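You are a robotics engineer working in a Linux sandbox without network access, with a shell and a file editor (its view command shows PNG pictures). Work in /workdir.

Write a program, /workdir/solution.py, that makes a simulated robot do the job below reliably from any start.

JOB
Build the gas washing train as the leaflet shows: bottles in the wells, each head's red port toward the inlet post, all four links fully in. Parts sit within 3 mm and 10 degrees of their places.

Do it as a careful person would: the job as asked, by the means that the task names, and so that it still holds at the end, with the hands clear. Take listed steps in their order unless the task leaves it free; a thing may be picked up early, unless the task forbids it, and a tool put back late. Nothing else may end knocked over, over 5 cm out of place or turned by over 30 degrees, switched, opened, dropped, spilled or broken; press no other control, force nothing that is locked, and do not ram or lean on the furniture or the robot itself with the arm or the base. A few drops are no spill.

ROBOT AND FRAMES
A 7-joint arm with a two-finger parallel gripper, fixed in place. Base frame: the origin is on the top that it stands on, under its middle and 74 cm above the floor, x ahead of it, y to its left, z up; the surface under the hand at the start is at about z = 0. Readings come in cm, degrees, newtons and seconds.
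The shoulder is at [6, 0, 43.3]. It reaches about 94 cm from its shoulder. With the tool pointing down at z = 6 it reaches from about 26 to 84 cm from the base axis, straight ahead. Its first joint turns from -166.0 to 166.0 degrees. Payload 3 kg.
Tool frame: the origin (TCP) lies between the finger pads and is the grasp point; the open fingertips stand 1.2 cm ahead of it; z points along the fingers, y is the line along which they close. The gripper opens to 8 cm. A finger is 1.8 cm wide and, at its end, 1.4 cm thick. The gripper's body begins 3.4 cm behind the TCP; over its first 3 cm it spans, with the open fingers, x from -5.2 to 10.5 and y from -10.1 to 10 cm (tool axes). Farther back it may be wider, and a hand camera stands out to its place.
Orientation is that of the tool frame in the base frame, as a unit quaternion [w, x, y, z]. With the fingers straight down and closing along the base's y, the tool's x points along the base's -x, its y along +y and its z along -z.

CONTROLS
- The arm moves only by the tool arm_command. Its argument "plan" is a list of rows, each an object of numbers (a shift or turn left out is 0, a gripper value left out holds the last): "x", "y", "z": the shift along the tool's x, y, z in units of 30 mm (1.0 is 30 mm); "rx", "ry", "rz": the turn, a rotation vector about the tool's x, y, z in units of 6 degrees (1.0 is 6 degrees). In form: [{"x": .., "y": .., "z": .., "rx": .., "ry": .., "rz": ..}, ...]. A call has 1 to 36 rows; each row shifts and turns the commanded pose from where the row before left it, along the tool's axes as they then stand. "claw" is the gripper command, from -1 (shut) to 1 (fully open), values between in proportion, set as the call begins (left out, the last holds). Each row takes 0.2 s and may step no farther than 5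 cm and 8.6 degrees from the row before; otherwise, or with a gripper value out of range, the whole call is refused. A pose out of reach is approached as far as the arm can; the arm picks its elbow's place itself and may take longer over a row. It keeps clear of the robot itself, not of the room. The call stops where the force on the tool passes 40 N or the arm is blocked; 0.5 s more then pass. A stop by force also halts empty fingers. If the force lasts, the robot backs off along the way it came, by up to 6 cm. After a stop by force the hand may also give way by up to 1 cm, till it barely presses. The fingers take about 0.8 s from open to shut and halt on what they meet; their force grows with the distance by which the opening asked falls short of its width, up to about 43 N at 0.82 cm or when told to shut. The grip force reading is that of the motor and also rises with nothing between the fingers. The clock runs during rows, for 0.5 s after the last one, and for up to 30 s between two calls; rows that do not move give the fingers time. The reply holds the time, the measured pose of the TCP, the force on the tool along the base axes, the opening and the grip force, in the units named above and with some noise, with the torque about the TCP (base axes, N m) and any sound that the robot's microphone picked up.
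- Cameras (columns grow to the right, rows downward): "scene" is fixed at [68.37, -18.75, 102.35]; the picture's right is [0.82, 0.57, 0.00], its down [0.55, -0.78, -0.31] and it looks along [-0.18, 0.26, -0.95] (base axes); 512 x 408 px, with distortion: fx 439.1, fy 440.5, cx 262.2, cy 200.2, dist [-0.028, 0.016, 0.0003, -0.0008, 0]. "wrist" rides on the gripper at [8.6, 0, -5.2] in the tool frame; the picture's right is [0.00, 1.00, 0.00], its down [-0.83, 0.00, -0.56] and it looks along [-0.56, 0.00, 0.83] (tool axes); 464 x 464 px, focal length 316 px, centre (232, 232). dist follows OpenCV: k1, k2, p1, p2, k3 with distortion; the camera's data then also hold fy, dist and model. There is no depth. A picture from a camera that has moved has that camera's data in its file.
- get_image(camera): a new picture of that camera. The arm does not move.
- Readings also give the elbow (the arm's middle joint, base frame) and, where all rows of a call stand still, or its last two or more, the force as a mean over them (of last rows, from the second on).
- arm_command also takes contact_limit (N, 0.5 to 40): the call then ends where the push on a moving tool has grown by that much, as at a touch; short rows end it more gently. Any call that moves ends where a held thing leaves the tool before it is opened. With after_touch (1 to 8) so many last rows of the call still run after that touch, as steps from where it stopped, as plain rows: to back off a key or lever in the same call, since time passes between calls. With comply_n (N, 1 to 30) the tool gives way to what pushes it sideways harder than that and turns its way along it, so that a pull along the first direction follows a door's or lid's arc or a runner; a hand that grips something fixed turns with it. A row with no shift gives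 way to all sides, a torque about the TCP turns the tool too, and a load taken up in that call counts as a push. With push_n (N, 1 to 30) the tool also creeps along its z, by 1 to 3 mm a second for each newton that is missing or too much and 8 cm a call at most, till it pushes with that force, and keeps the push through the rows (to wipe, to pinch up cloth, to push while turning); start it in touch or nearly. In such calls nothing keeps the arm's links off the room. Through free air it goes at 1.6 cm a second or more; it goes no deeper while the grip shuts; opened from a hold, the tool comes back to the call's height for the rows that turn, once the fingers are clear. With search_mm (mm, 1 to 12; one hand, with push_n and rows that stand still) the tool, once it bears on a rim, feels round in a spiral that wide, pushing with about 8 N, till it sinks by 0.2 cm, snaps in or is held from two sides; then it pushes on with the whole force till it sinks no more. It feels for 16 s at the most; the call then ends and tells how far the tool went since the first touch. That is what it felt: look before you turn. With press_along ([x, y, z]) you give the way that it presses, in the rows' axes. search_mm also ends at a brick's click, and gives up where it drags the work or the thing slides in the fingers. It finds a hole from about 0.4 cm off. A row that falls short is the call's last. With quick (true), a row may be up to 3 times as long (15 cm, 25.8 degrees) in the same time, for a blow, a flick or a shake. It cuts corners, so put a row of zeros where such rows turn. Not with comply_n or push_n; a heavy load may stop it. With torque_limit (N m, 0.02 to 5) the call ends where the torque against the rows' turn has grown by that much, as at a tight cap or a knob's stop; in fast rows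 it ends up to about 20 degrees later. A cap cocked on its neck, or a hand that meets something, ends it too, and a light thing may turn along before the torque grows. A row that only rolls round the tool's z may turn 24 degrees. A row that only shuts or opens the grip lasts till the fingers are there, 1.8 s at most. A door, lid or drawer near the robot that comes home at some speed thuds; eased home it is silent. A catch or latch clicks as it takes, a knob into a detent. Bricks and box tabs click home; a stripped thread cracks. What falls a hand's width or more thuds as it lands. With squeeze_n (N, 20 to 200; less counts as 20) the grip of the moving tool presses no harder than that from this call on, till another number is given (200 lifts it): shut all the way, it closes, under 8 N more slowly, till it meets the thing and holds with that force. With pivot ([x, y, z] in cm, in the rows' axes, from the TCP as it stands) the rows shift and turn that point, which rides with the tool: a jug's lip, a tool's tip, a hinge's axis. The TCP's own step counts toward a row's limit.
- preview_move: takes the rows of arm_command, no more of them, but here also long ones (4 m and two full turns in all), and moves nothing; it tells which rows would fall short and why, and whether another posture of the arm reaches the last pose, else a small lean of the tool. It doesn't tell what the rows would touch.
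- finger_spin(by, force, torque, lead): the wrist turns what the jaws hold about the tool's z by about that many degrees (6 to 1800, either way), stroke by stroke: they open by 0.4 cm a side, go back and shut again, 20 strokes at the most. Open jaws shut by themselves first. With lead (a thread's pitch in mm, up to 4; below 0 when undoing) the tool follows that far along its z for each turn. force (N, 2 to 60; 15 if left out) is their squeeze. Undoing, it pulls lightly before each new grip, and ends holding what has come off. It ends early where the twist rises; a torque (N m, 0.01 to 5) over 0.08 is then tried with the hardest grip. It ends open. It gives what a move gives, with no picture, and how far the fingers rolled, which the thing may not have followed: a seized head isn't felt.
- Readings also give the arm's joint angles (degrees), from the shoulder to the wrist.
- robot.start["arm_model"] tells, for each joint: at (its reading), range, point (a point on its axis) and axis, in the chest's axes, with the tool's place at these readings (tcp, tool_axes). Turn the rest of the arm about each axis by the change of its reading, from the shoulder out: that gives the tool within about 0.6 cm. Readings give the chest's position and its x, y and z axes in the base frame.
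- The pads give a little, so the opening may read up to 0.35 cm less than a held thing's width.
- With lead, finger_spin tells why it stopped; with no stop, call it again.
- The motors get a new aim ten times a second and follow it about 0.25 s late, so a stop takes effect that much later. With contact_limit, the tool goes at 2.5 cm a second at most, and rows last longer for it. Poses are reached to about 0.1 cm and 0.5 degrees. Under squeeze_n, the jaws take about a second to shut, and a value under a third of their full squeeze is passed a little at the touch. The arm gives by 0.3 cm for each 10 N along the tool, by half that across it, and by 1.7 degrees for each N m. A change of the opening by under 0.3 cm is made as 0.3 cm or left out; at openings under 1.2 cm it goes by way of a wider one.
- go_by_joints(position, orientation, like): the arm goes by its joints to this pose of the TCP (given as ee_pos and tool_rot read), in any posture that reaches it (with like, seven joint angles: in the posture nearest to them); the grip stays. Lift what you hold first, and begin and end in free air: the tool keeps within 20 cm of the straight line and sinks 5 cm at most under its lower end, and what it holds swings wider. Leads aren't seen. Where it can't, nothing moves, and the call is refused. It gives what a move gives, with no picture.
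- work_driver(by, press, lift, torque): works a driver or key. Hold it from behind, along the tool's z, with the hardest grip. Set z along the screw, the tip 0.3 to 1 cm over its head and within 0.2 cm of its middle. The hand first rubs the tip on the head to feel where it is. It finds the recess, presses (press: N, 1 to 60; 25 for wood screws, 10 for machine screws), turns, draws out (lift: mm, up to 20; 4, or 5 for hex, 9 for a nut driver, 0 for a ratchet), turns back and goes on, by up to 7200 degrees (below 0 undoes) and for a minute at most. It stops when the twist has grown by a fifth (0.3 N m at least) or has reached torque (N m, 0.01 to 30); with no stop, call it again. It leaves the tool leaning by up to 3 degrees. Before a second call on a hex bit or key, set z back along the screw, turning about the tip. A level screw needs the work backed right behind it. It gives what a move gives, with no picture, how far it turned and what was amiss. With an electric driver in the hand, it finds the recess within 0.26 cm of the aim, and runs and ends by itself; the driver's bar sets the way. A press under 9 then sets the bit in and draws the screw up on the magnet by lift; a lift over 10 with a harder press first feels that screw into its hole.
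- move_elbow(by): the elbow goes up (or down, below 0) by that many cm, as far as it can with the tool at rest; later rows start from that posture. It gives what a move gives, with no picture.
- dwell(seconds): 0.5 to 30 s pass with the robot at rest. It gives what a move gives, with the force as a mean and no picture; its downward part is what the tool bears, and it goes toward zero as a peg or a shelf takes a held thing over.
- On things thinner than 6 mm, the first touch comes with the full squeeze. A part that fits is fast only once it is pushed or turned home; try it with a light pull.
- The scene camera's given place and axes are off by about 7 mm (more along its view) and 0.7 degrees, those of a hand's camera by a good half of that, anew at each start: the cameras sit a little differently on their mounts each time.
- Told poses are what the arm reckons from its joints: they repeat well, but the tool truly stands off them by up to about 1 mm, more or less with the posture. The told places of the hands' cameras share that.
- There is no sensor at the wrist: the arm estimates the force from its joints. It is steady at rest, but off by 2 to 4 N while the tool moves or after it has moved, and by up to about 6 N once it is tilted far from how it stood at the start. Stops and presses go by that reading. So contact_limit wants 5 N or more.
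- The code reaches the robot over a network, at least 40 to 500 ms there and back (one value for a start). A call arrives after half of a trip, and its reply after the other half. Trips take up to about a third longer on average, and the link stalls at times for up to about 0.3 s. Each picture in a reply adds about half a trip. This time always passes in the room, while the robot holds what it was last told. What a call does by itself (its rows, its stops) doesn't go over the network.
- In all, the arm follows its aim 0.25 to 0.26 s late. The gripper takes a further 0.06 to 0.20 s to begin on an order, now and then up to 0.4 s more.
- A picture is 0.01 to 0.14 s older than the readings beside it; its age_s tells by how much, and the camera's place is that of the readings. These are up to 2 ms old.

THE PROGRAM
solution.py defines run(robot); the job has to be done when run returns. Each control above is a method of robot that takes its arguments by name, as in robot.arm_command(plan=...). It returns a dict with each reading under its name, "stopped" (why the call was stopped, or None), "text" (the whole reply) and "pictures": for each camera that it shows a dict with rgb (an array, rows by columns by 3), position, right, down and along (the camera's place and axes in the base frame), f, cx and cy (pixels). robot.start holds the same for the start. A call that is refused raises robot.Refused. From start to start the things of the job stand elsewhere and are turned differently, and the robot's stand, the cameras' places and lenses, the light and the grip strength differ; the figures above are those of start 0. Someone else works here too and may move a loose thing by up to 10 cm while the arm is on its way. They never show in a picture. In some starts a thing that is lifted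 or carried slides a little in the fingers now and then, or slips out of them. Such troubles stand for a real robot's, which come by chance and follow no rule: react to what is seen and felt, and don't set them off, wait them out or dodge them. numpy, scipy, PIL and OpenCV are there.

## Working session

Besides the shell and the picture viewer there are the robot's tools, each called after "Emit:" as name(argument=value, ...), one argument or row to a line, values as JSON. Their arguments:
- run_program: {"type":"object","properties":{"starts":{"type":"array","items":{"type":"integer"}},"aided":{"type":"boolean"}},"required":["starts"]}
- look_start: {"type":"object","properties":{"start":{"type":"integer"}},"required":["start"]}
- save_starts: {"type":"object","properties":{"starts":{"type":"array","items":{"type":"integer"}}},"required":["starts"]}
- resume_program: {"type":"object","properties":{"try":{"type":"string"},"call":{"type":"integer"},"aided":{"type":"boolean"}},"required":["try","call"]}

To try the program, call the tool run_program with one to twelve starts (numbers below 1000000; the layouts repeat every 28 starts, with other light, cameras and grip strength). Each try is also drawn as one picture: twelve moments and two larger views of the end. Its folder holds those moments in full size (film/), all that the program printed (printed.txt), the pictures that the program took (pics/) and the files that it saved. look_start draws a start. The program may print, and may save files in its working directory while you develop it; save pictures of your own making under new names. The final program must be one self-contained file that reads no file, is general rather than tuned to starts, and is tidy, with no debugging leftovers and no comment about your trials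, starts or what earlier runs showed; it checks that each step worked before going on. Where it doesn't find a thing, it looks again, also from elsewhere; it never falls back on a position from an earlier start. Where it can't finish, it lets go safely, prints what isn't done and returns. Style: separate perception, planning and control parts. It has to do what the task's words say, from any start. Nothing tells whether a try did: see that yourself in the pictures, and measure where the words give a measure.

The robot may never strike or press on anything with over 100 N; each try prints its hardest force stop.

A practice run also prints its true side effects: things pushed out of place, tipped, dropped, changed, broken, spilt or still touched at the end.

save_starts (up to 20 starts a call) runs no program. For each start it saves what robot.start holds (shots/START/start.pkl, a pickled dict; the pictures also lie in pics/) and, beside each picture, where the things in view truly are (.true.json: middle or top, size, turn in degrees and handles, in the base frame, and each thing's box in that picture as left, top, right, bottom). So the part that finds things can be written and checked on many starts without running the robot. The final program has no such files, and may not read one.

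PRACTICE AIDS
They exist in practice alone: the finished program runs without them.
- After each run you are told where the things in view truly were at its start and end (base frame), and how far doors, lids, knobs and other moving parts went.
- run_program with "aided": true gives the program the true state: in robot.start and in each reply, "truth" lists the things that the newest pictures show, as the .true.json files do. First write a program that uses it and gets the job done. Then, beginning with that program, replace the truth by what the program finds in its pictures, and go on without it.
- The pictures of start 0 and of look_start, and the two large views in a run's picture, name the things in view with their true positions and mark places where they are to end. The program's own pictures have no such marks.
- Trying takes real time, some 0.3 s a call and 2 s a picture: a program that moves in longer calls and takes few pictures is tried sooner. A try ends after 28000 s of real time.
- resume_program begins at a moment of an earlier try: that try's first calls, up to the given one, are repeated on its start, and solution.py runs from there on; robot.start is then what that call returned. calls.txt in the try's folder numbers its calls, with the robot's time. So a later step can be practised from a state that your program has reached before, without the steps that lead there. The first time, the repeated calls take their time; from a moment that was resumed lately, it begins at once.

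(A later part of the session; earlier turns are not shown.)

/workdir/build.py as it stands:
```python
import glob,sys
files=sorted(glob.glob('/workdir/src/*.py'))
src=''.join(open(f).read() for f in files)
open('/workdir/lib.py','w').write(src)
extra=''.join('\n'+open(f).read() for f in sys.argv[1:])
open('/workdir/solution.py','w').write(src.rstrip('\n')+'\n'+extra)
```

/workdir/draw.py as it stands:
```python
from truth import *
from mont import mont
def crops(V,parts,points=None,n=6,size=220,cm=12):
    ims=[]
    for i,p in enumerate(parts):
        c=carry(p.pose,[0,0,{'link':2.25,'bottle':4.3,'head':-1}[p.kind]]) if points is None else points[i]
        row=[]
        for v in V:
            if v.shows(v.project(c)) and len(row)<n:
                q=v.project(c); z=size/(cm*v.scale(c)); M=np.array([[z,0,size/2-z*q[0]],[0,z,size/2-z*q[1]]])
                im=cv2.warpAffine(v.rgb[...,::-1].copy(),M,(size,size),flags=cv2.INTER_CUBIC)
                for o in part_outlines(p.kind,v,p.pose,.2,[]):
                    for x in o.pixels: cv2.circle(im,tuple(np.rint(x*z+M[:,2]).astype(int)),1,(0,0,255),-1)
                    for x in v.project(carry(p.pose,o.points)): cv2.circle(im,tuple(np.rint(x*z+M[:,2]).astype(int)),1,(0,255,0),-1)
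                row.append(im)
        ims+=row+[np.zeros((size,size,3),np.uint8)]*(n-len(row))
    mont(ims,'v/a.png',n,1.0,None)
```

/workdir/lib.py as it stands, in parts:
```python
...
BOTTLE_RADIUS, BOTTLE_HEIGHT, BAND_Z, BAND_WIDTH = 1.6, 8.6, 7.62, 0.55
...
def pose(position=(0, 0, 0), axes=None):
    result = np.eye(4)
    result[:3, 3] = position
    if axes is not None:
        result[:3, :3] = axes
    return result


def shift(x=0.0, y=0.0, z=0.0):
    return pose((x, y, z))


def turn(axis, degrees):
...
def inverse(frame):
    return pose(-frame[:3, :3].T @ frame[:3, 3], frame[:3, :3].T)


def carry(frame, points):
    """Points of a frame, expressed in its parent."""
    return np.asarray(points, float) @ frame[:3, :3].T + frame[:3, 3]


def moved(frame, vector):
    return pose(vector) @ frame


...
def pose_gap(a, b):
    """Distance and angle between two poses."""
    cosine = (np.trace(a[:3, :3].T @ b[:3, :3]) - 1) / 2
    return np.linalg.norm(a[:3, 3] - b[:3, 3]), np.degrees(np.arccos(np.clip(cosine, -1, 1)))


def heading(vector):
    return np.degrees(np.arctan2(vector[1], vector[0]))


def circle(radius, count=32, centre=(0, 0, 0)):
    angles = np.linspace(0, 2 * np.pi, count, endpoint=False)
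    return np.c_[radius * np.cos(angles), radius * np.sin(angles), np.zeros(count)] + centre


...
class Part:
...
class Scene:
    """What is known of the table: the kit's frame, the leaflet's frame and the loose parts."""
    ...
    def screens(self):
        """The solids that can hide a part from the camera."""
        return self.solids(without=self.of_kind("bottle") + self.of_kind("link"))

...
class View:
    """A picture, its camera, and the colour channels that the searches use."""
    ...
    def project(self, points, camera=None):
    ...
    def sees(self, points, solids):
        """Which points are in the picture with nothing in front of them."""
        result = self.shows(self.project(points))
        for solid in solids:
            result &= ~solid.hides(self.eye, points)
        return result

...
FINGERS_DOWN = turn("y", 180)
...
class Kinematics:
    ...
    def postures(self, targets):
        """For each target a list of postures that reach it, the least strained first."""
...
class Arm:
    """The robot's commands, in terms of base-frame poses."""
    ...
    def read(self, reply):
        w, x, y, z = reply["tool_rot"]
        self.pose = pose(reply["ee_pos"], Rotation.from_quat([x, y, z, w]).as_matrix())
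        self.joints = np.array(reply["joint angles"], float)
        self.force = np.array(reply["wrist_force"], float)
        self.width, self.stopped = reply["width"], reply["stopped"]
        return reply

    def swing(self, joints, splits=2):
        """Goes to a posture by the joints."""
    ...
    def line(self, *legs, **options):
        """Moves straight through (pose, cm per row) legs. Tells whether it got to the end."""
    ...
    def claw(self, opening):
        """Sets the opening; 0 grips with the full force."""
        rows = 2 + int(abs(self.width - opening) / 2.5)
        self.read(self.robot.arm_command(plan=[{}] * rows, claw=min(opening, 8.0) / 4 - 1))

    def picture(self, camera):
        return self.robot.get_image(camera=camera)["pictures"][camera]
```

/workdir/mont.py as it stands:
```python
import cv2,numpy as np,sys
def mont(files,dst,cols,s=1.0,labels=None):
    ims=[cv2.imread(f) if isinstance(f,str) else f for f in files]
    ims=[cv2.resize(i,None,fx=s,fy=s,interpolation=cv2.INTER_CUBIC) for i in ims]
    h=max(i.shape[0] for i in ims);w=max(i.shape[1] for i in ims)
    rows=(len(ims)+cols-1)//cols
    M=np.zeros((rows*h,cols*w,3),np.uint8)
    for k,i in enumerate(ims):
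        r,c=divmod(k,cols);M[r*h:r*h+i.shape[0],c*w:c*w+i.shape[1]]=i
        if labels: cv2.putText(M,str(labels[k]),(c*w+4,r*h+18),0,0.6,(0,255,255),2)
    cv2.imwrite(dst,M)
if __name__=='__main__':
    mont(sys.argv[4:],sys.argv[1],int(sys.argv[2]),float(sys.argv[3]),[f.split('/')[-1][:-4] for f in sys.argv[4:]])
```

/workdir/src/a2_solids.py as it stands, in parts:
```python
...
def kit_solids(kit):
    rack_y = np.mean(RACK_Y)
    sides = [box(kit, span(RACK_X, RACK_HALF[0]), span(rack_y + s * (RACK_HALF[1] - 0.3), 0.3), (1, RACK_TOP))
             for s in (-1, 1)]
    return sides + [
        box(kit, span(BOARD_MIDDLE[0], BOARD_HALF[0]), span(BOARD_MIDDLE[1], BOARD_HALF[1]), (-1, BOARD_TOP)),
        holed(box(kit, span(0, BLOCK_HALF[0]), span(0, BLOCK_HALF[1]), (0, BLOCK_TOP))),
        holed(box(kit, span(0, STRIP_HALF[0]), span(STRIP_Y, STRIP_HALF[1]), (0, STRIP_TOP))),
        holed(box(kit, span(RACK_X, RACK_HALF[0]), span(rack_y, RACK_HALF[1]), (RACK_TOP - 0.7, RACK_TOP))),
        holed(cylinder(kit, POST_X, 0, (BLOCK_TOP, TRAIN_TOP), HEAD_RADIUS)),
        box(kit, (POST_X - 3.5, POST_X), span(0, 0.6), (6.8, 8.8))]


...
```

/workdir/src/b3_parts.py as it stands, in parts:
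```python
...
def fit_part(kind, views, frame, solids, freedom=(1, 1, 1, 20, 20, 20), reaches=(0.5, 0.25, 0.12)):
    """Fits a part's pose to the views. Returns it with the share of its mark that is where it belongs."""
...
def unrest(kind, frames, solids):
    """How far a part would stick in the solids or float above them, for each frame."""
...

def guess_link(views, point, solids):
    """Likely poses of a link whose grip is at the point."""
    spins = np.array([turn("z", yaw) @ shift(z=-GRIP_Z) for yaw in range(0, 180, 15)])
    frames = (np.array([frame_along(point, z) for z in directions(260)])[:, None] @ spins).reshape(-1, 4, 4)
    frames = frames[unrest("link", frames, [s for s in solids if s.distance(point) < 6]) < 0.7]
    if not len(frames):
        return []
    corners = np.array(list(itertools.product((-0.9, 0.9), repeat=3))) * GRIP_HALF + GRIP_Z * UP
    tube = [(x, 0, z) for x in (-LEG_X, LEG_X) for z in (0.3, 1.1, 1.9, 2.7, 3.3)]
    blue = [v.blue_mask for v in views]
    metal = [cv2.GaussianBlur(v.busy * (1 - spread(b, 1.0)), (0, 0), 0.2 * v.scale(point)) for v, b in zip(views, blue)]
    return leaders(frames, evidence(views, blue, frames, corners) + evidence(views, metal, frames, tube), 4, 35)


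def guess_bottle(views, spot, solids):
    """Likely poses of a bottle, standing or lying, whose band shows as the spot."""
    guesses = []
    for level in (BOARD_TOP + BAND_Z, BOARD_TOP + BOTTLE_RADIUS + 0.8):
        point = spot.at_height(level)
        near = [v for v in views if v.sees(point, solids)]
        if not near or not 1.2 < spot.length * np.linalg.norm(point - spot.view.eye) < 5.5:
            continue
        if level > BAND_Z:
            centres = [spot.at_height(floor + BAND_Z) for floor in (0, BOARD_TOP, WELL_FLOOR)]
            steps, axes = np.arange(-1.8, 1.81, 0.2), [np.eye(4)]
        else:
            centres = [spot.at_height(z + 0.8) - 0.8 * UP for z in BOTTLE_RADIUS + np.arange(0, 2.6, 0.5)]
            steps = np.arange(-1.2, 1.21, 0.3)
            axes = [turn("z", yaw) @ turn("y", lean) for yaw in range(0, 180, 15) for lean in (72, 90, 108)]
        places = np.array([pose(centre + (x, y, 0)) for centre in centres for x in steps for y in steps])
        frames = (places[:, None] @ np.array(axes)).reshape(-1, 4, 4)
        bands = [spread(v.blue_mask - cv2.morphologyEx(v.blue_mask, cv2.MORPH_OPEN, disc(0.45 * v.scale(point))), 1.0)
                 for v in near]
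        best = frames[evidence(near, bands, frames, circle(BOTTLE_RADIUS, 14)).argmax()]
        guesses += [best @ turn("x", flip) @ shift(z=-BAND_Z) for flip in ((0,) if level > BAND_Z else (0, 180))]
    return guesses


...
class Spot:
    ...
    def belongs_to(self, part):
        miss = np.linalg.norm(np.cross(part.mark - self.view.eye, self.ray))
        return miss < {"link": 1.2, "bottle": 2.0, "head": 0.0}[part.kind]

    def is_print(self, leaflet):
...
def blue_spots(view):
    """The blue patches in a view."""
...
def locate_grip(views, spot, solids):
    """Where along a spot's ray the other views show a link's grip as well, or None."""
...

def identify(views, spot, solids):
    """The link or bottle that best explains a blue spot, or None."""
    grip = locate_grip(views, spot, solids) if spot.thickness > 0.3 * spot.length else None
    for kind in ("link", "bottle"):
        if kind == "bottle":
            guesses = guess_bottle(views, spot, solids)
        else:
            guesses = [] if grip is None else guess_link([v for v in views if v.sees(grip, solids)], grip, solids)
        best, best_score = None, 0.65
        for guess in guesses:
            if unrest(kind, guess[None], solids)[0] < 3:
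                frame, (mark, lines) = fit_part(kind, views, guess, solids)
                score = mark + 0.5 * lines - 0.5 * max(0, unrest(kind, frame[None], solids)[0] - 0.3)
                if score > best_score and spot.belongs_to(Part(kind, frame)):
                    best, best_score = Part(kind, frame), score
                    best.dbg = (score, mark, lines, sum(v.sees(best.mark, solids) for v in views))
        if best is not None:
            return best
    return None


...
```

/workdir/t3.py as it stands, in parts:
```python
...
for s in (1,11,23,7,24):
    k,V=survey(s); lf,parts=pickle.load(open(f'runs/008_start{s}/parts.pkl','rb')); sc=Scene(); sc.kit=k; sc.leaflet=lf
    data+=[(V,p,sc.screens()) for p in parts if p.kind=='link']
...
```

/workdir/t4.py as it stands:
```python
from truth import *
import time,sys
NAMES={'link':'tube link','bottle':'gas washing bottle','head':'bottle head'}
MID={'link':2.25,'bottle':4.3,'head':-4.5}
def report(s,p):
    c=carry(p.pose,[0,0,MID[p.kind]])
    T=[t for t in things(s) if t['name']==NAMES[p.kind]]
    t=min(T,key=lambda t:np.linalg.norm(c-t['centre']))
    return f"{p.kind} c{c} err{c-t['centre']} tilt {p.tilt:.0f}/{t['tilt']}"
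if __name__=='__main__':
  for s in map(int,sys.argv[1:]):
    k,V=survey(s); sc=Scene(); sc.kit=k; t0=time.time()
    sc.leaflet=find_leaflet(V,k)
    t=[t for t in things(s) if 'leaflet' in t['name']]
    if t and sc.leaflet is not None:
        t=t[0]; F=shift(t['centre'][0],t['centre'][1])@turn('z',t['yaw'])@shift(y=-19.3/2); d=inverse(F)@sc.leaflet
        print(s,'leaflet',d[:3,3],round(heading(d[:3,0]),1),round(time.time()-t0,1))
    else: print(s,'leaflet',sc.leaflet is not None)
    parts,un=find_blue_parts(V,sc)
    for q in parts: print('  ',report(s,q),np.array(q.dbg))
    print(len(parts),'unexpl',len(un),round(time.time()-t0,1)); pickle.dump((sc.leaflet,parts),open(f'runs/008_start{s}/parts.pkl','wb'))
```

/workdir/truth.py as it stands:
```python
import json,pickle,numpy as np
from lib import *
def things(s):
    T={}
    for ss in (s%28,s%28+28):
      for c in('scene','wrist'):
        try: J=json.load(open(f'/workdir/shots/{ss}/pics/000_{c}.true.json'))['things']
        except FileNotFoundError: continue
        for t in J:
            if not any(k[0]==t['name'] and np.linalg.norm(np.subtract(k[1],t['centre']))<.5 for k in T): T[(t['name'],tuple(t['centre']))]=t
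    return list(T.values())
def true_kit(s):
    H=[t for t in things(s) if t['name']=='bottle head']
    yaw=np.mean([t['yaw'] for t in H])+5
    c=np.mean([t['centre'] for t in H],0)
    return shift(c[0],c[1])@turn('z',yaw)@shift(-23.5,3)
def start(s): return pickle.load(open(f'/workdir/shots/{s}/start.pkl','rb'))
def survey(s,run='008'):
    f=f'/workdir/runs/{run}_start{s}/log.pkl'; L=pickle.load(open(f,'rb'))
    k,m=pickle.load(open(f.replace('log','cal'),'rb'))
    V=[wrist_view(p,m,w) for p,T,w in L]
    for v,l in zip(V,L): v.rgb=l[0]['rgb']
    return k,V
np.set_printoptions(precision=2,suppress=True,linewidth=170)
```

View /workdir/v/a.png

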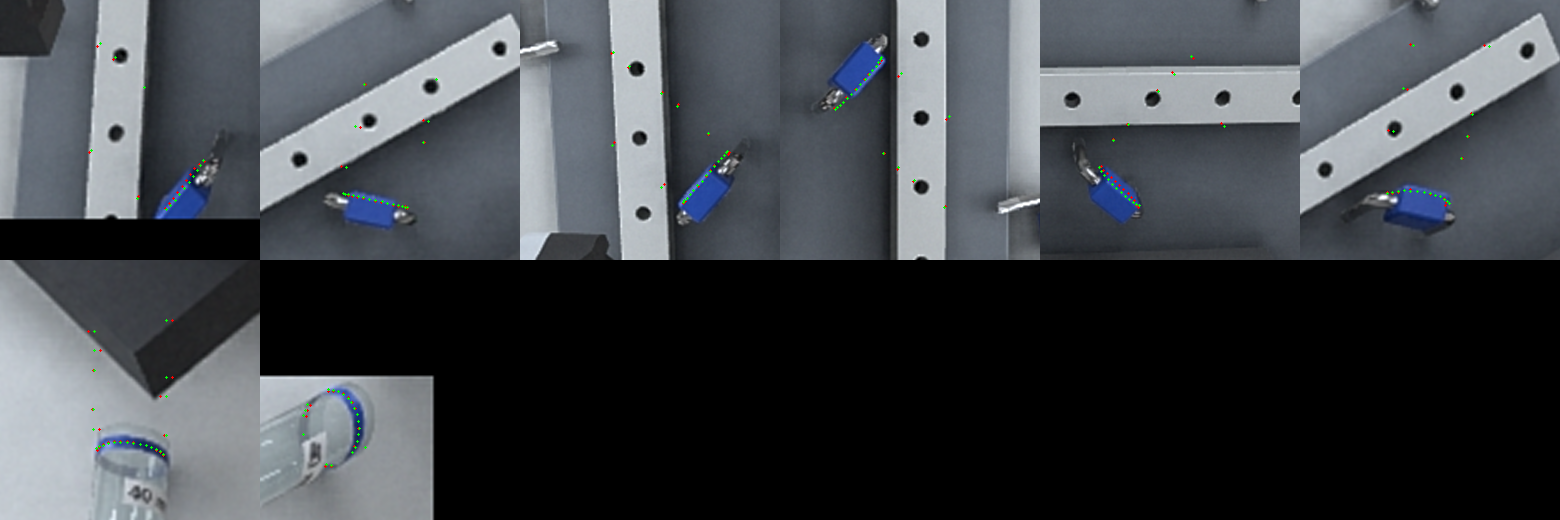

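```bash
cd /workdir && python3 - <<'E'
s=open('src/b3_parts.py').read()
i=s.index('def identify')
s=s[:i]+'''def best_fit(kind, views, guesses, solids):
    """The part that the views bear out best, starting from each guess, or None."""
    best, best_score = None, 0.75
    for guess in guesses:
        frame, (mark, lines) = fit_part(kind, views, guess, solids)
        score = mark + 0.5 * lines - 0.5 * max(0, unrest(kind, frame[None], solids)[0] - 0.3)
        if score > best_score:
            best, best_score = Part(kind, frame), score
            best.dbg = (score, mark, lines, sum(v.sees(best.mark, solids) for v in views))
    return best


def find_blue_parts(views, scene):
    """The links and bottles that the views show besides the scene's parts, and the spots left unexplained."""
    spots = [s for v in views for s in blue_spots(v) if scene.leaflet is None or not s.is_print(scene.leaflet)]
    spots.sort(key=lambda s: -s.length * s.thickness)
    solids, known = scene.screens(), list(scene.parts)
    for kind, guess in (("link", guess_link), ("bottle", guess_bottle)):
        for spot in spots:
            if not any(spot.belongs_to(part) for part in known):
                part = best_fit(kind, views, guess(views, spot, solids), solids)
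                if part and all(np.linalg.norm(part.mark - other.mark) > 1.2 for other in known):
                    known.append(part)
    return known[len(scene.parts):], [s for s in spots if not any(s.belongs_to(part) for part in known)]
'''
s=s.replace('''def guess_link(views, point, solids):
    """Likely poses of a link whose grip is at the point."""
''','''def guess_link(views, spot, solids):
    """Likely poses of a link whose grip shows as the spot."""
    point = locate_grip(views, spot, solids) if spot.thickness > 0.28 * spot.length else None
    if point is None:
        return []
    views = [v for v in views if v.sees(point, solids)]
''')
s=s.replace('''        guesses += [best @ turn("x", flip) @ shift(z=-BAND_Z) for flip in ((0,) if level > BAND_Z else (0, 180))]
    return guesses
''','''        if level > BAND_Z:
            guesses.append(best @ shift(z=-BAND_Z))
            continue
        for flip, lean in itertools.product((0, 180), (72, 90)):
            guess = pose(best[:3, 3]) @ turn("z", heading(best[:3, 2]) + flip) @ turn("y", lean) @ shift(z=-BAND_Z)
            guesses += [guess] if guess[2, 3] > 0.3 else []
    return guesses
''')
open('src/b3_parts.py','w').write(s)
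E
python3 build.py; (python3 t4.py 7 11 1 6 9 > o1.txt & python3 t4.py 20 23 24 13 17 > o2.txt; wait); cat o1.txt o2.txt | awk '/unexpl/ {print; next} /leaflet/ {printf "%s: ", $1; next} {sub(/c\[[^]]*\]/,""); print}' | grep -v -P 'err\[ *(-?0\.[01]?\d? *){3}\]'
```

```text
   link  err[-0.08  0.07 -0.25] tilt 95/101 [1.14 0.84 0.61 3.  ]
8 unexpl 1 2.7
8 unexpl 0 2.8
8 unexpl 1 2.5
   bottle  err[ 0.1  -0.16  0.22] tilt 2/0 [1.2  0.87 0.67 3.  ]
8 unexpl 0 2.9
   link  err[ 0.23 -0.12 -0.25] tilt 85/92 [0.94 0.7  0.48 5.  ]
8 unexpl 3 3.0
8 unexpl 2 3.9
8 unexpl 0 2.5
8 unexpl 1 3.0
   bottle  err[0.21 0.02 0.  ] tilt 1/0 [1.24 0.93 0.61 4.  ]
8 unexpl 1 2.7
   link  err[-0.21 -0.01 -0.12] tilt 0/0 [1.17 0.89 0.57 8.  ]
8 unexpl 0 2.7
```

```bash
cd /workdir
cat >> draw.py <<'E'
def wire(im,v,solids,z,col=(0,255,0)):
    for s in solids:
        if s.round: segs=[(a,b) for h in (-1,1) for C in [circle(s.half[0],24,(0,0,h*s.half[2]))] for a,b in zip(C,np.roll(C,1,0))]
        else:
            C=np.array(list(itertools.product((-1,1),repeat=3)))
            segs=[(a*s.half,b*s.half) for a in C for b in C if np.abs(a-b).sum()==2]
        for a,b in segs:
            P=v.project(carry(s.frame,np.linspace(a,b,8)))
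            for p,q in zip(P,P[1:]):
                if np.abs(np.r_[p,q]).max()<999: cv2.line(im,tuple(np.rint(p*z+z/2-.5).astype(int)),tuple(np.rint(q*z+z/2-.5).astype(int)),col,1,cv2.LINE_AA)
def big(v,z): return cv2.resize(v.rgb[...,::-1].copy(),None,fx=z,fy=z,interpolation=cv2.INTER_CUBIC)
E
python3 - <<'E'
from draw import *
k,V=survey(1); lf,parts=pickle.load(open(f'runs/008_start1/parts.pkl','rb')); sc=Scene(); sc.kit=k; sc.leaflet=lf; sc.parts=parts
ims=[]
for j in (0,6,8,9):
    im=big(V[j],2); wire(im,V[j],sc.solids(),2); ims.append(im)
mont(ims,'v/a.png',2,1.0,None)
E
```

```text
(no output)
```

View /workdir/v/a.png

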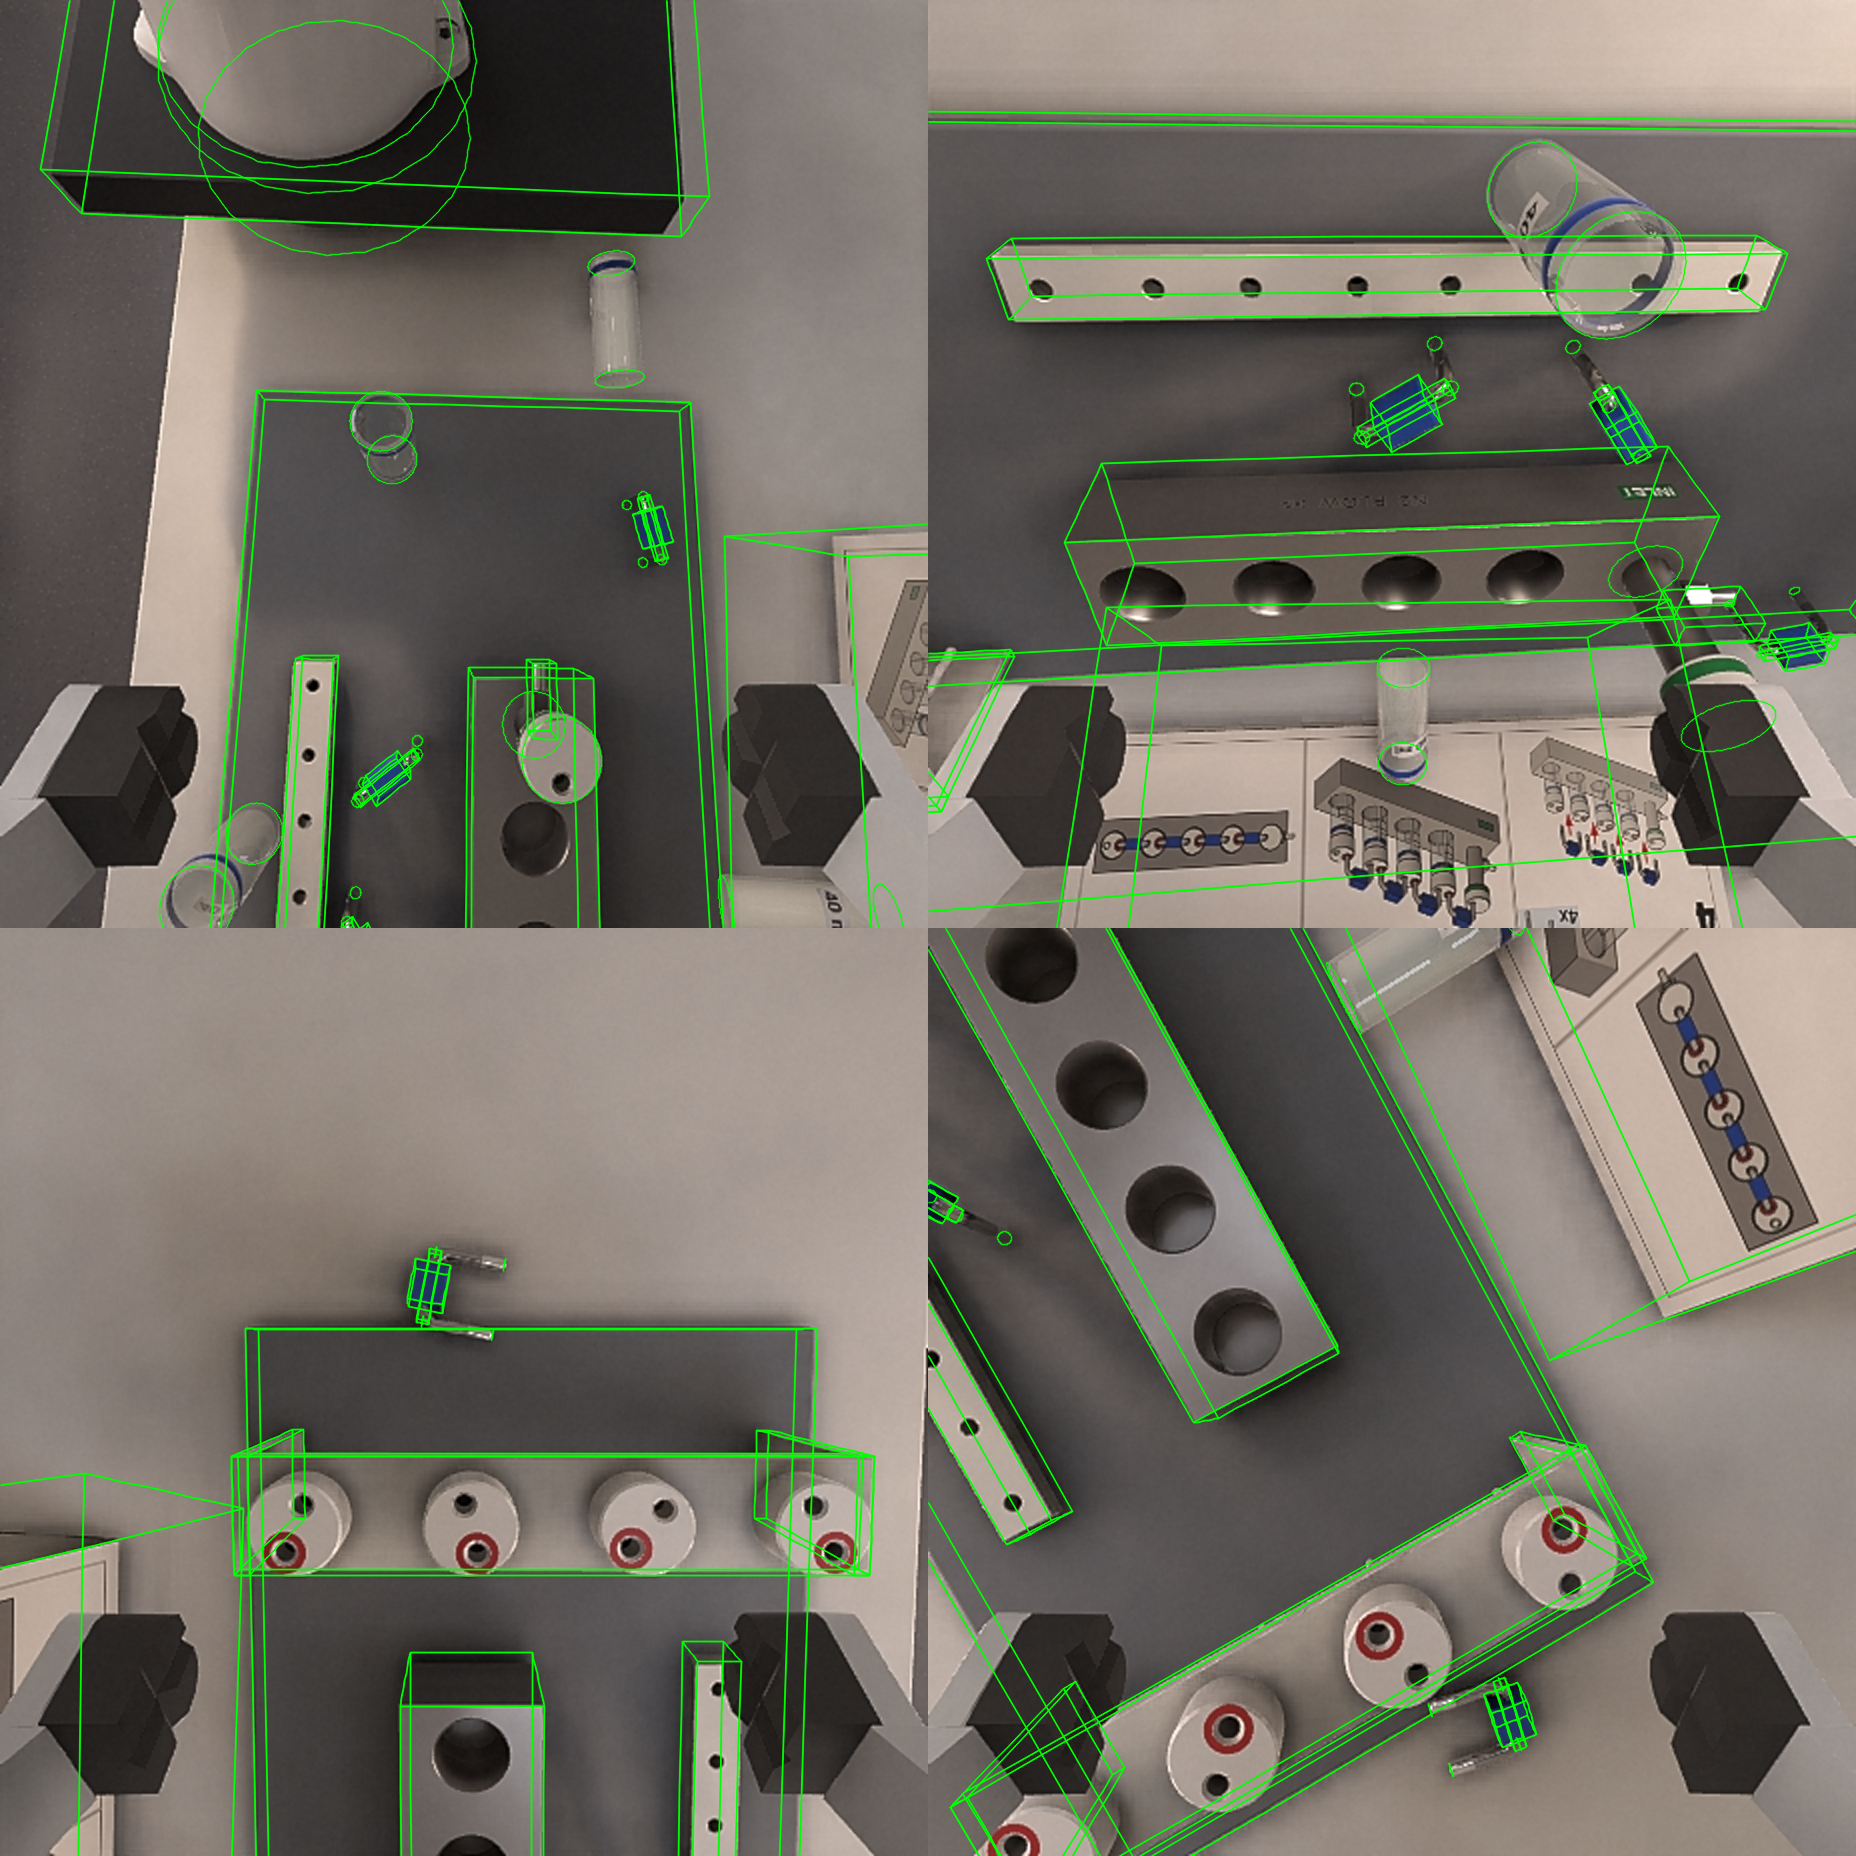

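```bash
cd /workdir && sed -i 's/span(0, 0.6), (6.8, 8.8))/span(0, 0.6), (6.3, 8.5))/' src/a2_solids.py && python3 build.py && python3 - <<'E'
from truth import *
P=np.array([carry(inverse(true_kit(s)),t['centre']) for s in range(28) for t in things(s) if t['name'] in('tube link','gas washing bottle')])
print(P.min(0),P.max(0))
print([ (s,tuple(true_kit(s)[:2,3].round()),round(heading(true_kit(s)[:3,0]))) for s in range(28)].__repr__().replace('np.float64',''))
for s in (1,7):
    k,V=survey(s); sc=Scene(); sc.kit=k; sc.leaflet=pickle.load(open(f'runs/008_start{s}/parts.pkl','rb'))[0]
    for y in range(26,-28,-4):
        pts=carry(k,[(x,y,1.7) for x in range(-46,45,2)])
        c=sum(v.sees(pts,sc.screens())*1 for v in V)
        occ=[(np.abs(P[:,:2]-(x,y))<=(1,2)).all(1).any() for x in range(-46,45,2)]
        print(f'{y:3d}',''.join(str(min(n,9))+('*' if o else ' ') for n,o in zip(c,occ)))
E
```

```text
[-36.5 -22.9   0.7] [32.8 17.   5.3]
[(0, ((60.0), (14.0)), 0), (1, ((54.0), (14.0)), 0), (2, ((54.0), (9.0)), 0), (3, ((52.0), (-32.0)), -45), (4, ((60.0), (9.0)), 0), (5, ((60.0), (14.0)), 0), (6, ((60.0), (9.0)), 0), (7, ((52.0), (-32.0)), -45), (8, ((39.0), (45.0)), 45), (9, ((32.0), (52.0)), 45), (10, ((54.0), (9.0)), 0), (11, ((39.0), (45.0)), 45), (12, ((60.0), (14.0)), 0), (13, ((54.0), (9.0)), 0), (14, ((54.0), (9.0)), 0), (15, ((32.0), (52.0)), 45), (16, ((60.0), (4.0)), 0), (17, ((60.0), (14.0)), 0), (18, ((54.0), (14.0)), 0), (19, ((36.0), (48.0)), 45), (20, ((60.0), (14.0)), 0), (21, ((60.0), (14.0)), 0), (22, ((39.0), (45.0)), 45), (23, ((60.0), (9.0)), 0), (24, ((54.0), (14.0)), 0), (25, ((39.0), (45.0)), 45), (26, ((60.0), (14.0)), 0), (27, ((45.0), (-39.0)), -45)]
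 26 2 2 2 2 2 2 2 2 3 3 3 2 0 0 0 0 0 0 0 0 0 0 0 0 0 0 0 0 0 0 0 0 0 0 2 1 1 0 0 0 0 0 0 0 0 0 
 22 2 2 2 2 2 2 2 2 2 3 3 4 0 0 0 0 0 0 0 0 0 0 0 0 0 0 0 0 0 0 0 0 0 1 4 4 4 3 2 2 1 1 1 1 1 1 
 18 2 2 2 2 2 2 2 3 2 3 3 4 4 3 3 4 3*3 3 4 4 4 4 5 5 4 4 4 4 4 4 4 3 4 4 4 4 3 3 3 3 3 1 1 1 1 
 14 2 2 2 2 2 2 2 2 3 4 4 4 4*4 4 5 4 4 4*4*4*4 5 5*5 6 6 5 5 5*5*5 5 5*4 3 3 3 3 3 2 2 2 2 2 1 
 10 0 1 2 2 2 2*2 2 2 4 5*5*6*5*5*5 6*7 7*7*7*9*8*7 7*7*7*7*7 7*6 5 5 4 3 1 2 2 3 3 2 2 2 2 2 2 
  6 0 0 2 2 2 2*2 2 3 3*5*5*6*6*5*3*3*5*6*6*7*8*8*7*7 7*6*6*6*6 5 6 6*5 5 1 2 2 3*3 3 3 3 3 3 2 
  2 0 0 2 2 2 2 2 3 3 3 4 5*7 7 6 3 2 0 0 0 0 0 0 0 0 0 0 0 0 0 3 6 6 4 4 1 2 2 3 3*3 3 3 3 1 1 
 -2 0 0 2 2 2 2 3 3 3 3 4 4*7*7*7*6 2 0 0 0 0 0 0 0 0 0 0 0 0 0 3 5 4 3 2 1 1 2 3 3 3 3 2 1 1 1 
 -6 0 0 2 2 2 3 3 3 3 3 3 4 6 7*7*7*7*7 8*8*9*9*8*7*7*8*8*8*8*7*5*5 5*2 2 0 1 2 3 3 3 2 2 2 1 1 
-10 0 0 2 2 3 3 3 3 3 3 3*4 6 6*7 7*7*8 8*8*8*7*7*6*7*8*8*8*8 8 5 5 4*3 3 1 1 2 3 3 2 2 2 2 2 2 
-14 0 0 1 1 2 3*3 3 3 3*3*3*5*5*5*6*7*7*7 7 6*6*6 5 5 6*6*6*6*6 4 3 2 2 1 0 1 2 3*2 2 2 2 2 2 1 
-18 0 0 1 1 2 2*2 2 2*3*3 3*5 4*4*4*5 5*6 6 6*6 6*5 5*4 4*4*5*5*3*3 2 1 1 1 2 2 2 2 2 2 2 2 1 1 
-22 0 0 1 1 1 1 1 1 2 2 2 2 3 4 4 4 3 4 3 3 3 3 4 4 4 3 3 3 3 3 2 3 2 2 2 2 2 2 2*2 2 2 1 0 0 0 
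-26 0 0 1 1 1 1 1 1 1 1 1 1 1 2 2 2 1 1 1 1 1 1 1 1 1 1 2 2 2 2 2 1 1 1 1 1 1 1 1 1 1 0 0 0 0 0 
 26 2 2 2 2 2 2 2 3 3 3 3 1 0 0 0 0 0 0 0 0 0 0 0 0 0 0 0 0 0 0 0 0 0 2 3 2 3 1 0 0 0 0 0 0 1 0 
 22 2 2 2 2 2 3 2 2 3 4 4 1 0 0 0 0 0 0 0 0 0 0 0 0 0 0 0 0 0 0 0 0 0 3 4 3 3 2 2 2 1 2 2 2 2 1 
 18 2 2 2 2 2 2 3 3 4 4 4 4 3 3 2 3 3*3 4 4 4 5 6 5 5 4 4 4 4 4 4 4 4 4 4 4 4 3 3 3 3 3 3 2 2 1 
 14 2 2 2 2 2 2 2 4 5 5 4 4 4*4 4 3 5 6 6*6*8*8 8 8*8 6 5 5 6 4*4*5 5 5*5 4 2 2 3 3 3 3 3 3 3 2 
 10 2 2 2 2 2 2*3 3 5 5 5*6*6*5*5*5 5*7 7*8*9*8*9*8 8*8*7*7*7 5*5 5 5 5 3 1 1 1 2 3 3 3 3 3 3 2 
  6 2 2 2 2 2 2*3 3 3 5*6*7*7*6*5*5*5*6*6*7*7*8*8*7*7 6*7*7*7*6 5 6 5*4 3 2 1 1 2*3 3 3 3 2 1 1 
  2 2 2 2 2 2 3 3 3 3 4 6 7*7 7 7 4 2 0 0 0 0 0 0 0 0 0 0 0 0 0 2 4 5 4 3 2 1 1 2 3*3 2 2 2 1 1 
 -2 2 2 2 2 3 3 3 3 3 4 5 7*7*7*7*6 2 0 0 0 0 0 0 0 0 0 0 0 0 0 2 4 4 2 2 1 1 1 2 3 2 2 2 2 1 1 
 -6 2 2 2 3 3 3 3 3 3 4 5 6 7 7*7*6*7*8 8*8*8*8*8*8*8*8*8*8*7*6*5*5 4*3 2 0 1 1 2 3 3 3 2 3 2 2 
-10 1 1 3 3 3 3 3 3 3 3 5*6 6 7*7 8*8*8 7*7*6*7*7*7*7*7*7*7*7 5 4 4 4*3 1 0 1 1 2 2 2 2 3 3 2 2 
-14 0 1 2 2 2 2*3 3 3 3*4*5*5*5*5*6*7*7*7 6 6*6*6 5 6 6*6*6*6*5 3 3 4 2 2 1 1 1 2*2 2 2 2 2 1 1 
-18 1 1 1 1 1 2*2 2 2*2*3 4*4 4*3*4*4 4*4 5 5*6 5*4 4*4 4*4*4*3*2*3 2 1 1 1 2 2 2 2 2 2 2 1 1 1 
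-22 1 1 1 1 1 1 1 1 1 2 2 3 3 3 3 4 3 3 3 3 3 3 4 4 3 3 3 3 3 2 1 1 1 1 1 1 1 1 1*1 1 0 0 0 0 0 
-26 1 1 1 1 1 1 1 1 1 1 1 1 1 2 2 2 1 1 1 1 1 1 1 1 1 1 2 2 2 1 1 1 1 1 1 1 1 1 1 1 0 0 0 0 0 0 
```

```bash
cd /workdir && cat > exp5.py <<'E'
def run(robot):
    np.set_printoptions(precision=2,suppress=True,linewidth=170)
    arm=Arm(robot); K=arm.kinematics
    C0=inverse(arm.pose)@View(robot.start['pictures']['wrist']).told
    print(C0[:3,3])
    arm.claw(5)
    for tilt in (0,45,-30,22):
        T=shift(36,12,8)@turn('z',180)@turn('y',tilt)@FINGERS_DOWN
        q=K.postures([T])[0][0]
        arm.swing(q); a=arm.pose.copy()
        p1=View(arm.picture('wrist')).told
        arm.read(robot.dwell(seconds=1.0)); b=arm.pose.copy(); f0=arm.force.copy()
        p2=View(arm.picture('wrist')).told
        print(tilt,'aim',(a-arm.aim)[:3,3],(b-arm.aim)[:3,3],np.array(pose_gap(b,arm.aim)),'cam',(inverse(a)@p1)[:3,3],(inverse(b)@p2)[:3,3],'camz',carry(b,[9,0,-5])[2].round(1))
        arm.line((moved(arm.aim,[0,0,-5.0]),1.5))
        arm.line((moved(arm.aim,[0,0,-1.4]),0.06),contact_limit=6)
        s=arm.stopped; z=arm.pose[2,3]
        arm.read(robot.dwell(seconds=0.6))
        print('  ',s,z,arm.pose[2,3],arm.force-f0,'z0',(arm.pose[2,3]-1).round(2),'box',round(1.2*np.cos(np.radians(tilt))+.9*abs(np.sin(np.radians(tilt))),2))
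        arm.line((moved(arm.aim,[0,0,8]),2))
E
python3 build.py exp5.py
```

```text
(no output)
```

Emit:
run_program(
  starts=[1],
)

```text
start 1: the program ran to its end; ended at 56 s after 33 calls; force stops 4, the hardest at 49 N; side effects: none; picture: runs/009_start1/film.png
truly, at the start (base frame, cm): gas washing bottle middle [50.0, -1.9, 5.3], turned 98.0 degrees; bottle head middle [78.0, 1.4, 6.9], turned 25.0 degrees; tube link middle [32.6, 20.9, 3.3], turned 13.0 degrees; gas washing bottle middle [18.1, 20.0, 1.6], turned -89.0 degrees; bottle head middle [78.0, 7.6, 6.9], turned -40.0 degrees; tube link middle [54.6, 5.1, 3.3], turned -148.0 degrees; gas washing bottle middle [53.7, 29.3, 2.3], turned -3.0 degrees; bottle head middle [78.0, 13.8, 6.9], turned 15.0 degrees; tube link middle [46.1, 5.9, 3.3], turned 126.0 degrees; gas washing bottle middle [27.8, 5.2, 5.3], turned 0.0 degrees; bottle head middle [78.0, 20.0, 6.9], turned -20.0 degrees; tube link middle [87.3, 14.5, 0.9], turned -11.0 degrees; gas train leaflet middle [53.8, 42.9, 13.3], turned -3.0 degrees; bottle block middle [54.0, 13.7, 6.9], turned 0.0 degrees
truly, at the end (base frame, cm): gas washing bottle middle [50.0, -1.9, 5.3], turned 98.0 degrees; bottle head middle [78.0, 1.4, 6.9], turned 25.0 degrees; tube link middle [32.6, 20.9, 3.3], turned 13.0 degrees; gas washing bottle middle [18.1, 20.0, 1.6], turned -89.0 degrees; bottle head middle [78.0, 7.6, 6.9], turned -40.0 degrees; tube link middle [54.6, 5.1, 3.3], turned -148.0 degrees; gas washing bottle middle [53.7, 29.3, 2.3], turned -3.0 degrees; bottle head middle [78.0, 13.8, 6.9], turned 15.0 degrees; tube link middle [46.1, 5.9, 3.3], turned 126.0 degrees; gas washing bottle middle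 [32.1, 5.6, 2.6], turned 105.0 degrees; bottle head middle [78.0, 20.0, 6.9], turned -20.0 degrees; tube link middle [87.3, 14.5, 0.9], turned -11.0 degrees; bottle block middle [54.0, 13.7, 6.9], turned 0.0 degrees; gas train kit board middle [54.5, 10.7, 4.7], turned 0.0 degrees; gas train leaflet middle [53.8, 42.9, 13.3], turned -3.0 degrees
[ 8.57 -0.07 -5.13]
0 aim [ 0.03 -0.02 -0.03] [ 0.04 -0.01 -0.02] [0.04 0.34] cam [ 8.69  0.07 -5.17] [ 8.69  0.08 -5.16] camz 13.0
   stopped in row 7: the force on the tool changed by as much as was asked; the commanded pose now lies on the row's line, as far along as the tool got 6.54 6.55 [1.9 1.4 0.9] z0 5.55 box 1.2
45 aim [-0.    0.03 -0.01] [-0.    0.02 -0.  ] [0.02 0.21] cam [ 8.64  0.06 -5.14] [ 8.66  0.08 -5.11] camz 17.9
   stopped in row 8: the force on the tool changed by as much as was asked; the commanded pose now lies on the row's line, as far along as the tool got 4.3 4.32 [-1.4  0.   1.7] z0 3.32 box 1.48
-30 aim [ 0.07 -0.05 -0.01] [ 0.06 -0.04  0.  ] [0.07 0.21] cam [ 8.73  0.02 -5.2 ] [ 8.73  0.03 -5.2 ] camz 7.8
   stopped in row 6: the force on the tool changed by as much as was asked; the commanded pose now lies on the row's line, as far along as the tool got 7.09 7.1 [-3.5  1.7  1.3] z0 6.1 box 1.49
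22 aim [-0.02 -0.03  0.04] [-0.01 -0.03  0.04] [0.05 0.29] cam [ 8.66  0.06 -5.12] [ 8.66  0.07 -5.12] camz 16.1
   stopped in row 7: the force on the tool changed by as much as was asked; the commanded pose now lies on the row's line, as far along as the tool got 4.6 4.6 [-0.5  2.1  0.3] z0 3.6 box 1.45
```

```bash
cd /workdir && cat > t3.py <<'E'
from truth import *
import glob
np.set_printoptions(precision=3,suppress=True,linewidth=170)
for s in (1,11,13,17,9,24):
    L=pickle.load(open(f'runs/008_start{s}/log.pkl','rb'))
    A=np.concatenate([np.c_[T[:3,:3],np.eye(3)] for p,T,w in L]); b=np.concatenate([View(p).told[:3,3]-T[:3,3] for p,T,w in L])
    x=np.linalg.lstsq(A,b,rcond=None)[0]; r=(A@x-b).reshape(-1,3)
    print(s,x,r.std(0))
    if s in(1,):
        for p,T,w in L: print('    ',T[:3,3].round(0),View(p).told[:3,3]-carry(T,[8.6,0,-5.2]))
E
python3 t3.py
sed -i 's/shift(36,12,8)@turn(.z.,180)/shift(62,-22,8)@turn("z",0)/; s/for tilt in (0,45,-30,22)/arm.swing(K.postures([shift(60,-22,25)@FINGERS_DOWN])[0][0])\n    for tilt in (0,45,-30,22)/; s/\[0,0,-5.0\]/[0,0,-6.0]/; s/(arm.pose\[2,3\]-1)/(arm.pose[2,3])/' exp5.py; cat exp5.py | head -12; python3 - <<'E'
from truth import *
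for s in (8,11,22,25): print(s,true_kit(s)[:2,3],[t['centre'] for t in things(s) if t['centre'][1]<20])
E
```

```text
1 [ 8.647  0.008 -5.195  0.076 -0.049 -0.046] [0.016 0.017 0.016]
     [39.  9. 32.] [ 0.031 -0.066  0.002]
     [35. 24. 31.] [ 0.071 -0.11  -0.011]
     [58. 23. 31.] [ 0.043 -0.038 -0.022]
     [55.  7. 31.] [ 0.042 -0.053 -0.042]
     [52.  7. 18.] [ 0.03  -0.039 -0.044]
     [46.  7. 18.] [ 0.086 -0.055 -0.043]
     [56.  1. 20.] [ 0.072 -0.11  -0.038]
     [74.  7. 30.] [ 0.04  -0.085 -0.038]
     [79. 14. 25.] [ 0.144 -0.054 -0.044]
     [74. 15. 23.] [ 0.048 -0.009  0.   ]
11 [ 8.656 -0.013 -5.227  0.038 -0.042 -0.078] [0.037 0.018 0.025]
13 [ 8.633  0.004 -5.179  0.097 -0.038 -0.051] [0.017 0.012 0.013]
17 [ 8.65  -0.003 -5.22  -0.087 -0.013 -0.08 ] [0.013 0.013 0.01 ]
9 [ 8.432 -0.001 -4.899  0.094  0.015 -0.092] [0.02  0.015 0.03 ]
24 [ 8.604 -0.006 -5.155  0.074  0.054 -0.015] [0.017 0.013 0.014]
def run(robot):
    np.set_printoptions(precision=2,suppress=True,linewidth=170)
    arm=Arm(robot); K=arm.kinematics
    C0=inverse(arm.pose)@View(robot.start['pictures']['wrist']).told
    print(C0[:3,3])
    arm.claw(5)
    arm.swing(K.postures([shift(60,-22,25)@FINGERS_DOWN])[0][0])
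    for tilt in (0,45,-30,22):
        T=shift(62,-22,8)@turn("z",0)@turn('y',tilt)@FINGERS_DOWN
        q=K.postures([T])[0][0]
        arm.swing(q); a=arm.pose.copy()
        p1=View(arm.picture('wrist')).told
8 [39.46 44.7 ] [[31.9, 13.5, 5.3], [26.6, 19.8, 5.3]]
11 [39.46 44.7 ] [[26.6, 19.8, 5.3]]
22 [39.46 44.7 ] [[26.6, 19.8, 5.3]]
25 [39.46 44.7 ] [[35.8, 19.5, 5.3], [26.6, 19.8, 5.3]]
```

```bash
cd /workdir
sed -i 's/shift(60,-22,25)/shift(52,4,25)/; s/shift(62,-22,8)/shift(52,4,8)/; s/print(tilt,.aim.*$/print(tilt)/; s/print(.  .,s,z/print(bool(s),z/; s/\[0,0,-1.4\]),0.06/[0,0,-1.2]),0.04/' exp5.py; python3 build.py exp5.py
```

```text
(no output)
```

Emit:
run_program(
  starts=[22],
)

```text
start 22: the program crashed; ended at 36 s after 18 calls; force stops 0; side effects: none; picture: runs/010_start22/film.png
truly, at the start (base frame, cm): gas washing bottle middle [22.8, 38.4, 5.3], turned -12.0 degrees; bottle head middle [64.8, 52.6, 6.9], turned 70.0 degrees; tube link middle [43.7, 22.7, 0.9], turned 158.0 degrees; gas washing bottle middle [27.0, 43.8, 5.3], turned 69.0 degrees; bottle head middle [60.4, 57.0, 6.9], turned 5.0 degrees; tube link middle [49.7, 45.2, 3.3], turned 83.0 degrees; gas washing bottle middle [30.0, 28.4, 5.3], turned 156.0 degrees; bottle head middle [56.0, 61.4, 6.9], turned 60.0 degrees; tube link middle [46.0, 38.9, 3.3], turned 121.0 degrees; gas washing bottle middle [26.6, 19.8, 5.3], turned 45.0 degrees; bottle head middle [51.6, 65.8, 6.9], turned 25.0 degrees; tube link middle [37.8, 21.4, 3.3], turned -168.0 degrees
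truly, at the end (base frame, cm): gas washing bottle middle [22.8, 38.4, 5.3], turned -12.0 degrees; bottle head middle [64.8, 52.6, 6.9], turned 70.0 degrees; tube link middle [43.7, 22.7, 0.9], turned 158.0 degrees; gas washing bottle middle [27.0, 43.8, 5.3], turned 69.0 degrees; bottle head middle [60.4, 57.0, 6.9], turned 5.0 degrees; tube link middle [49.7, 45.2, 3.3], turned 83.0 degrees; gas washing bottle middle [30.0, 28.4, 5.3], turned 156.0 degrees; bottle head middle [56.0, 61.4, 6.9], turned 60.0 degrees; tube link middle [46.0, 38.9, 3.3], turned 121.0 degrees; gas washing bottle middle [26.6, 19.8, 5.3], turned 45.0 degrees; bottle head middle [51.6, 65.8, 6.9], turned 25.0 degrees; tube link middle [37.8, 21.4, 3.3], turned -168.0 degrees; gas train kit board middle [41.6, 42.6, 4.7], turned 45.0 degrees; bottle block middle [39.1, 44.3, 6.9], turned 45.0 degrees
[ 8.6   0.04 -5.12]
0
False 0.81 0.81 [ 1.6 -1.2 -0.1] z0 0.81 box 1.2
45
False 0.8 0.8 [0.  0.3 0.9] z0 0.8 box 1.48
Traceback (most recent call last):
  File "solution.py", line 1138, in run
    q=K.postures([T])[0][0]
      ~~~~~~~~~~~~~~~~~~^^^
IndexError: list index out of range
```

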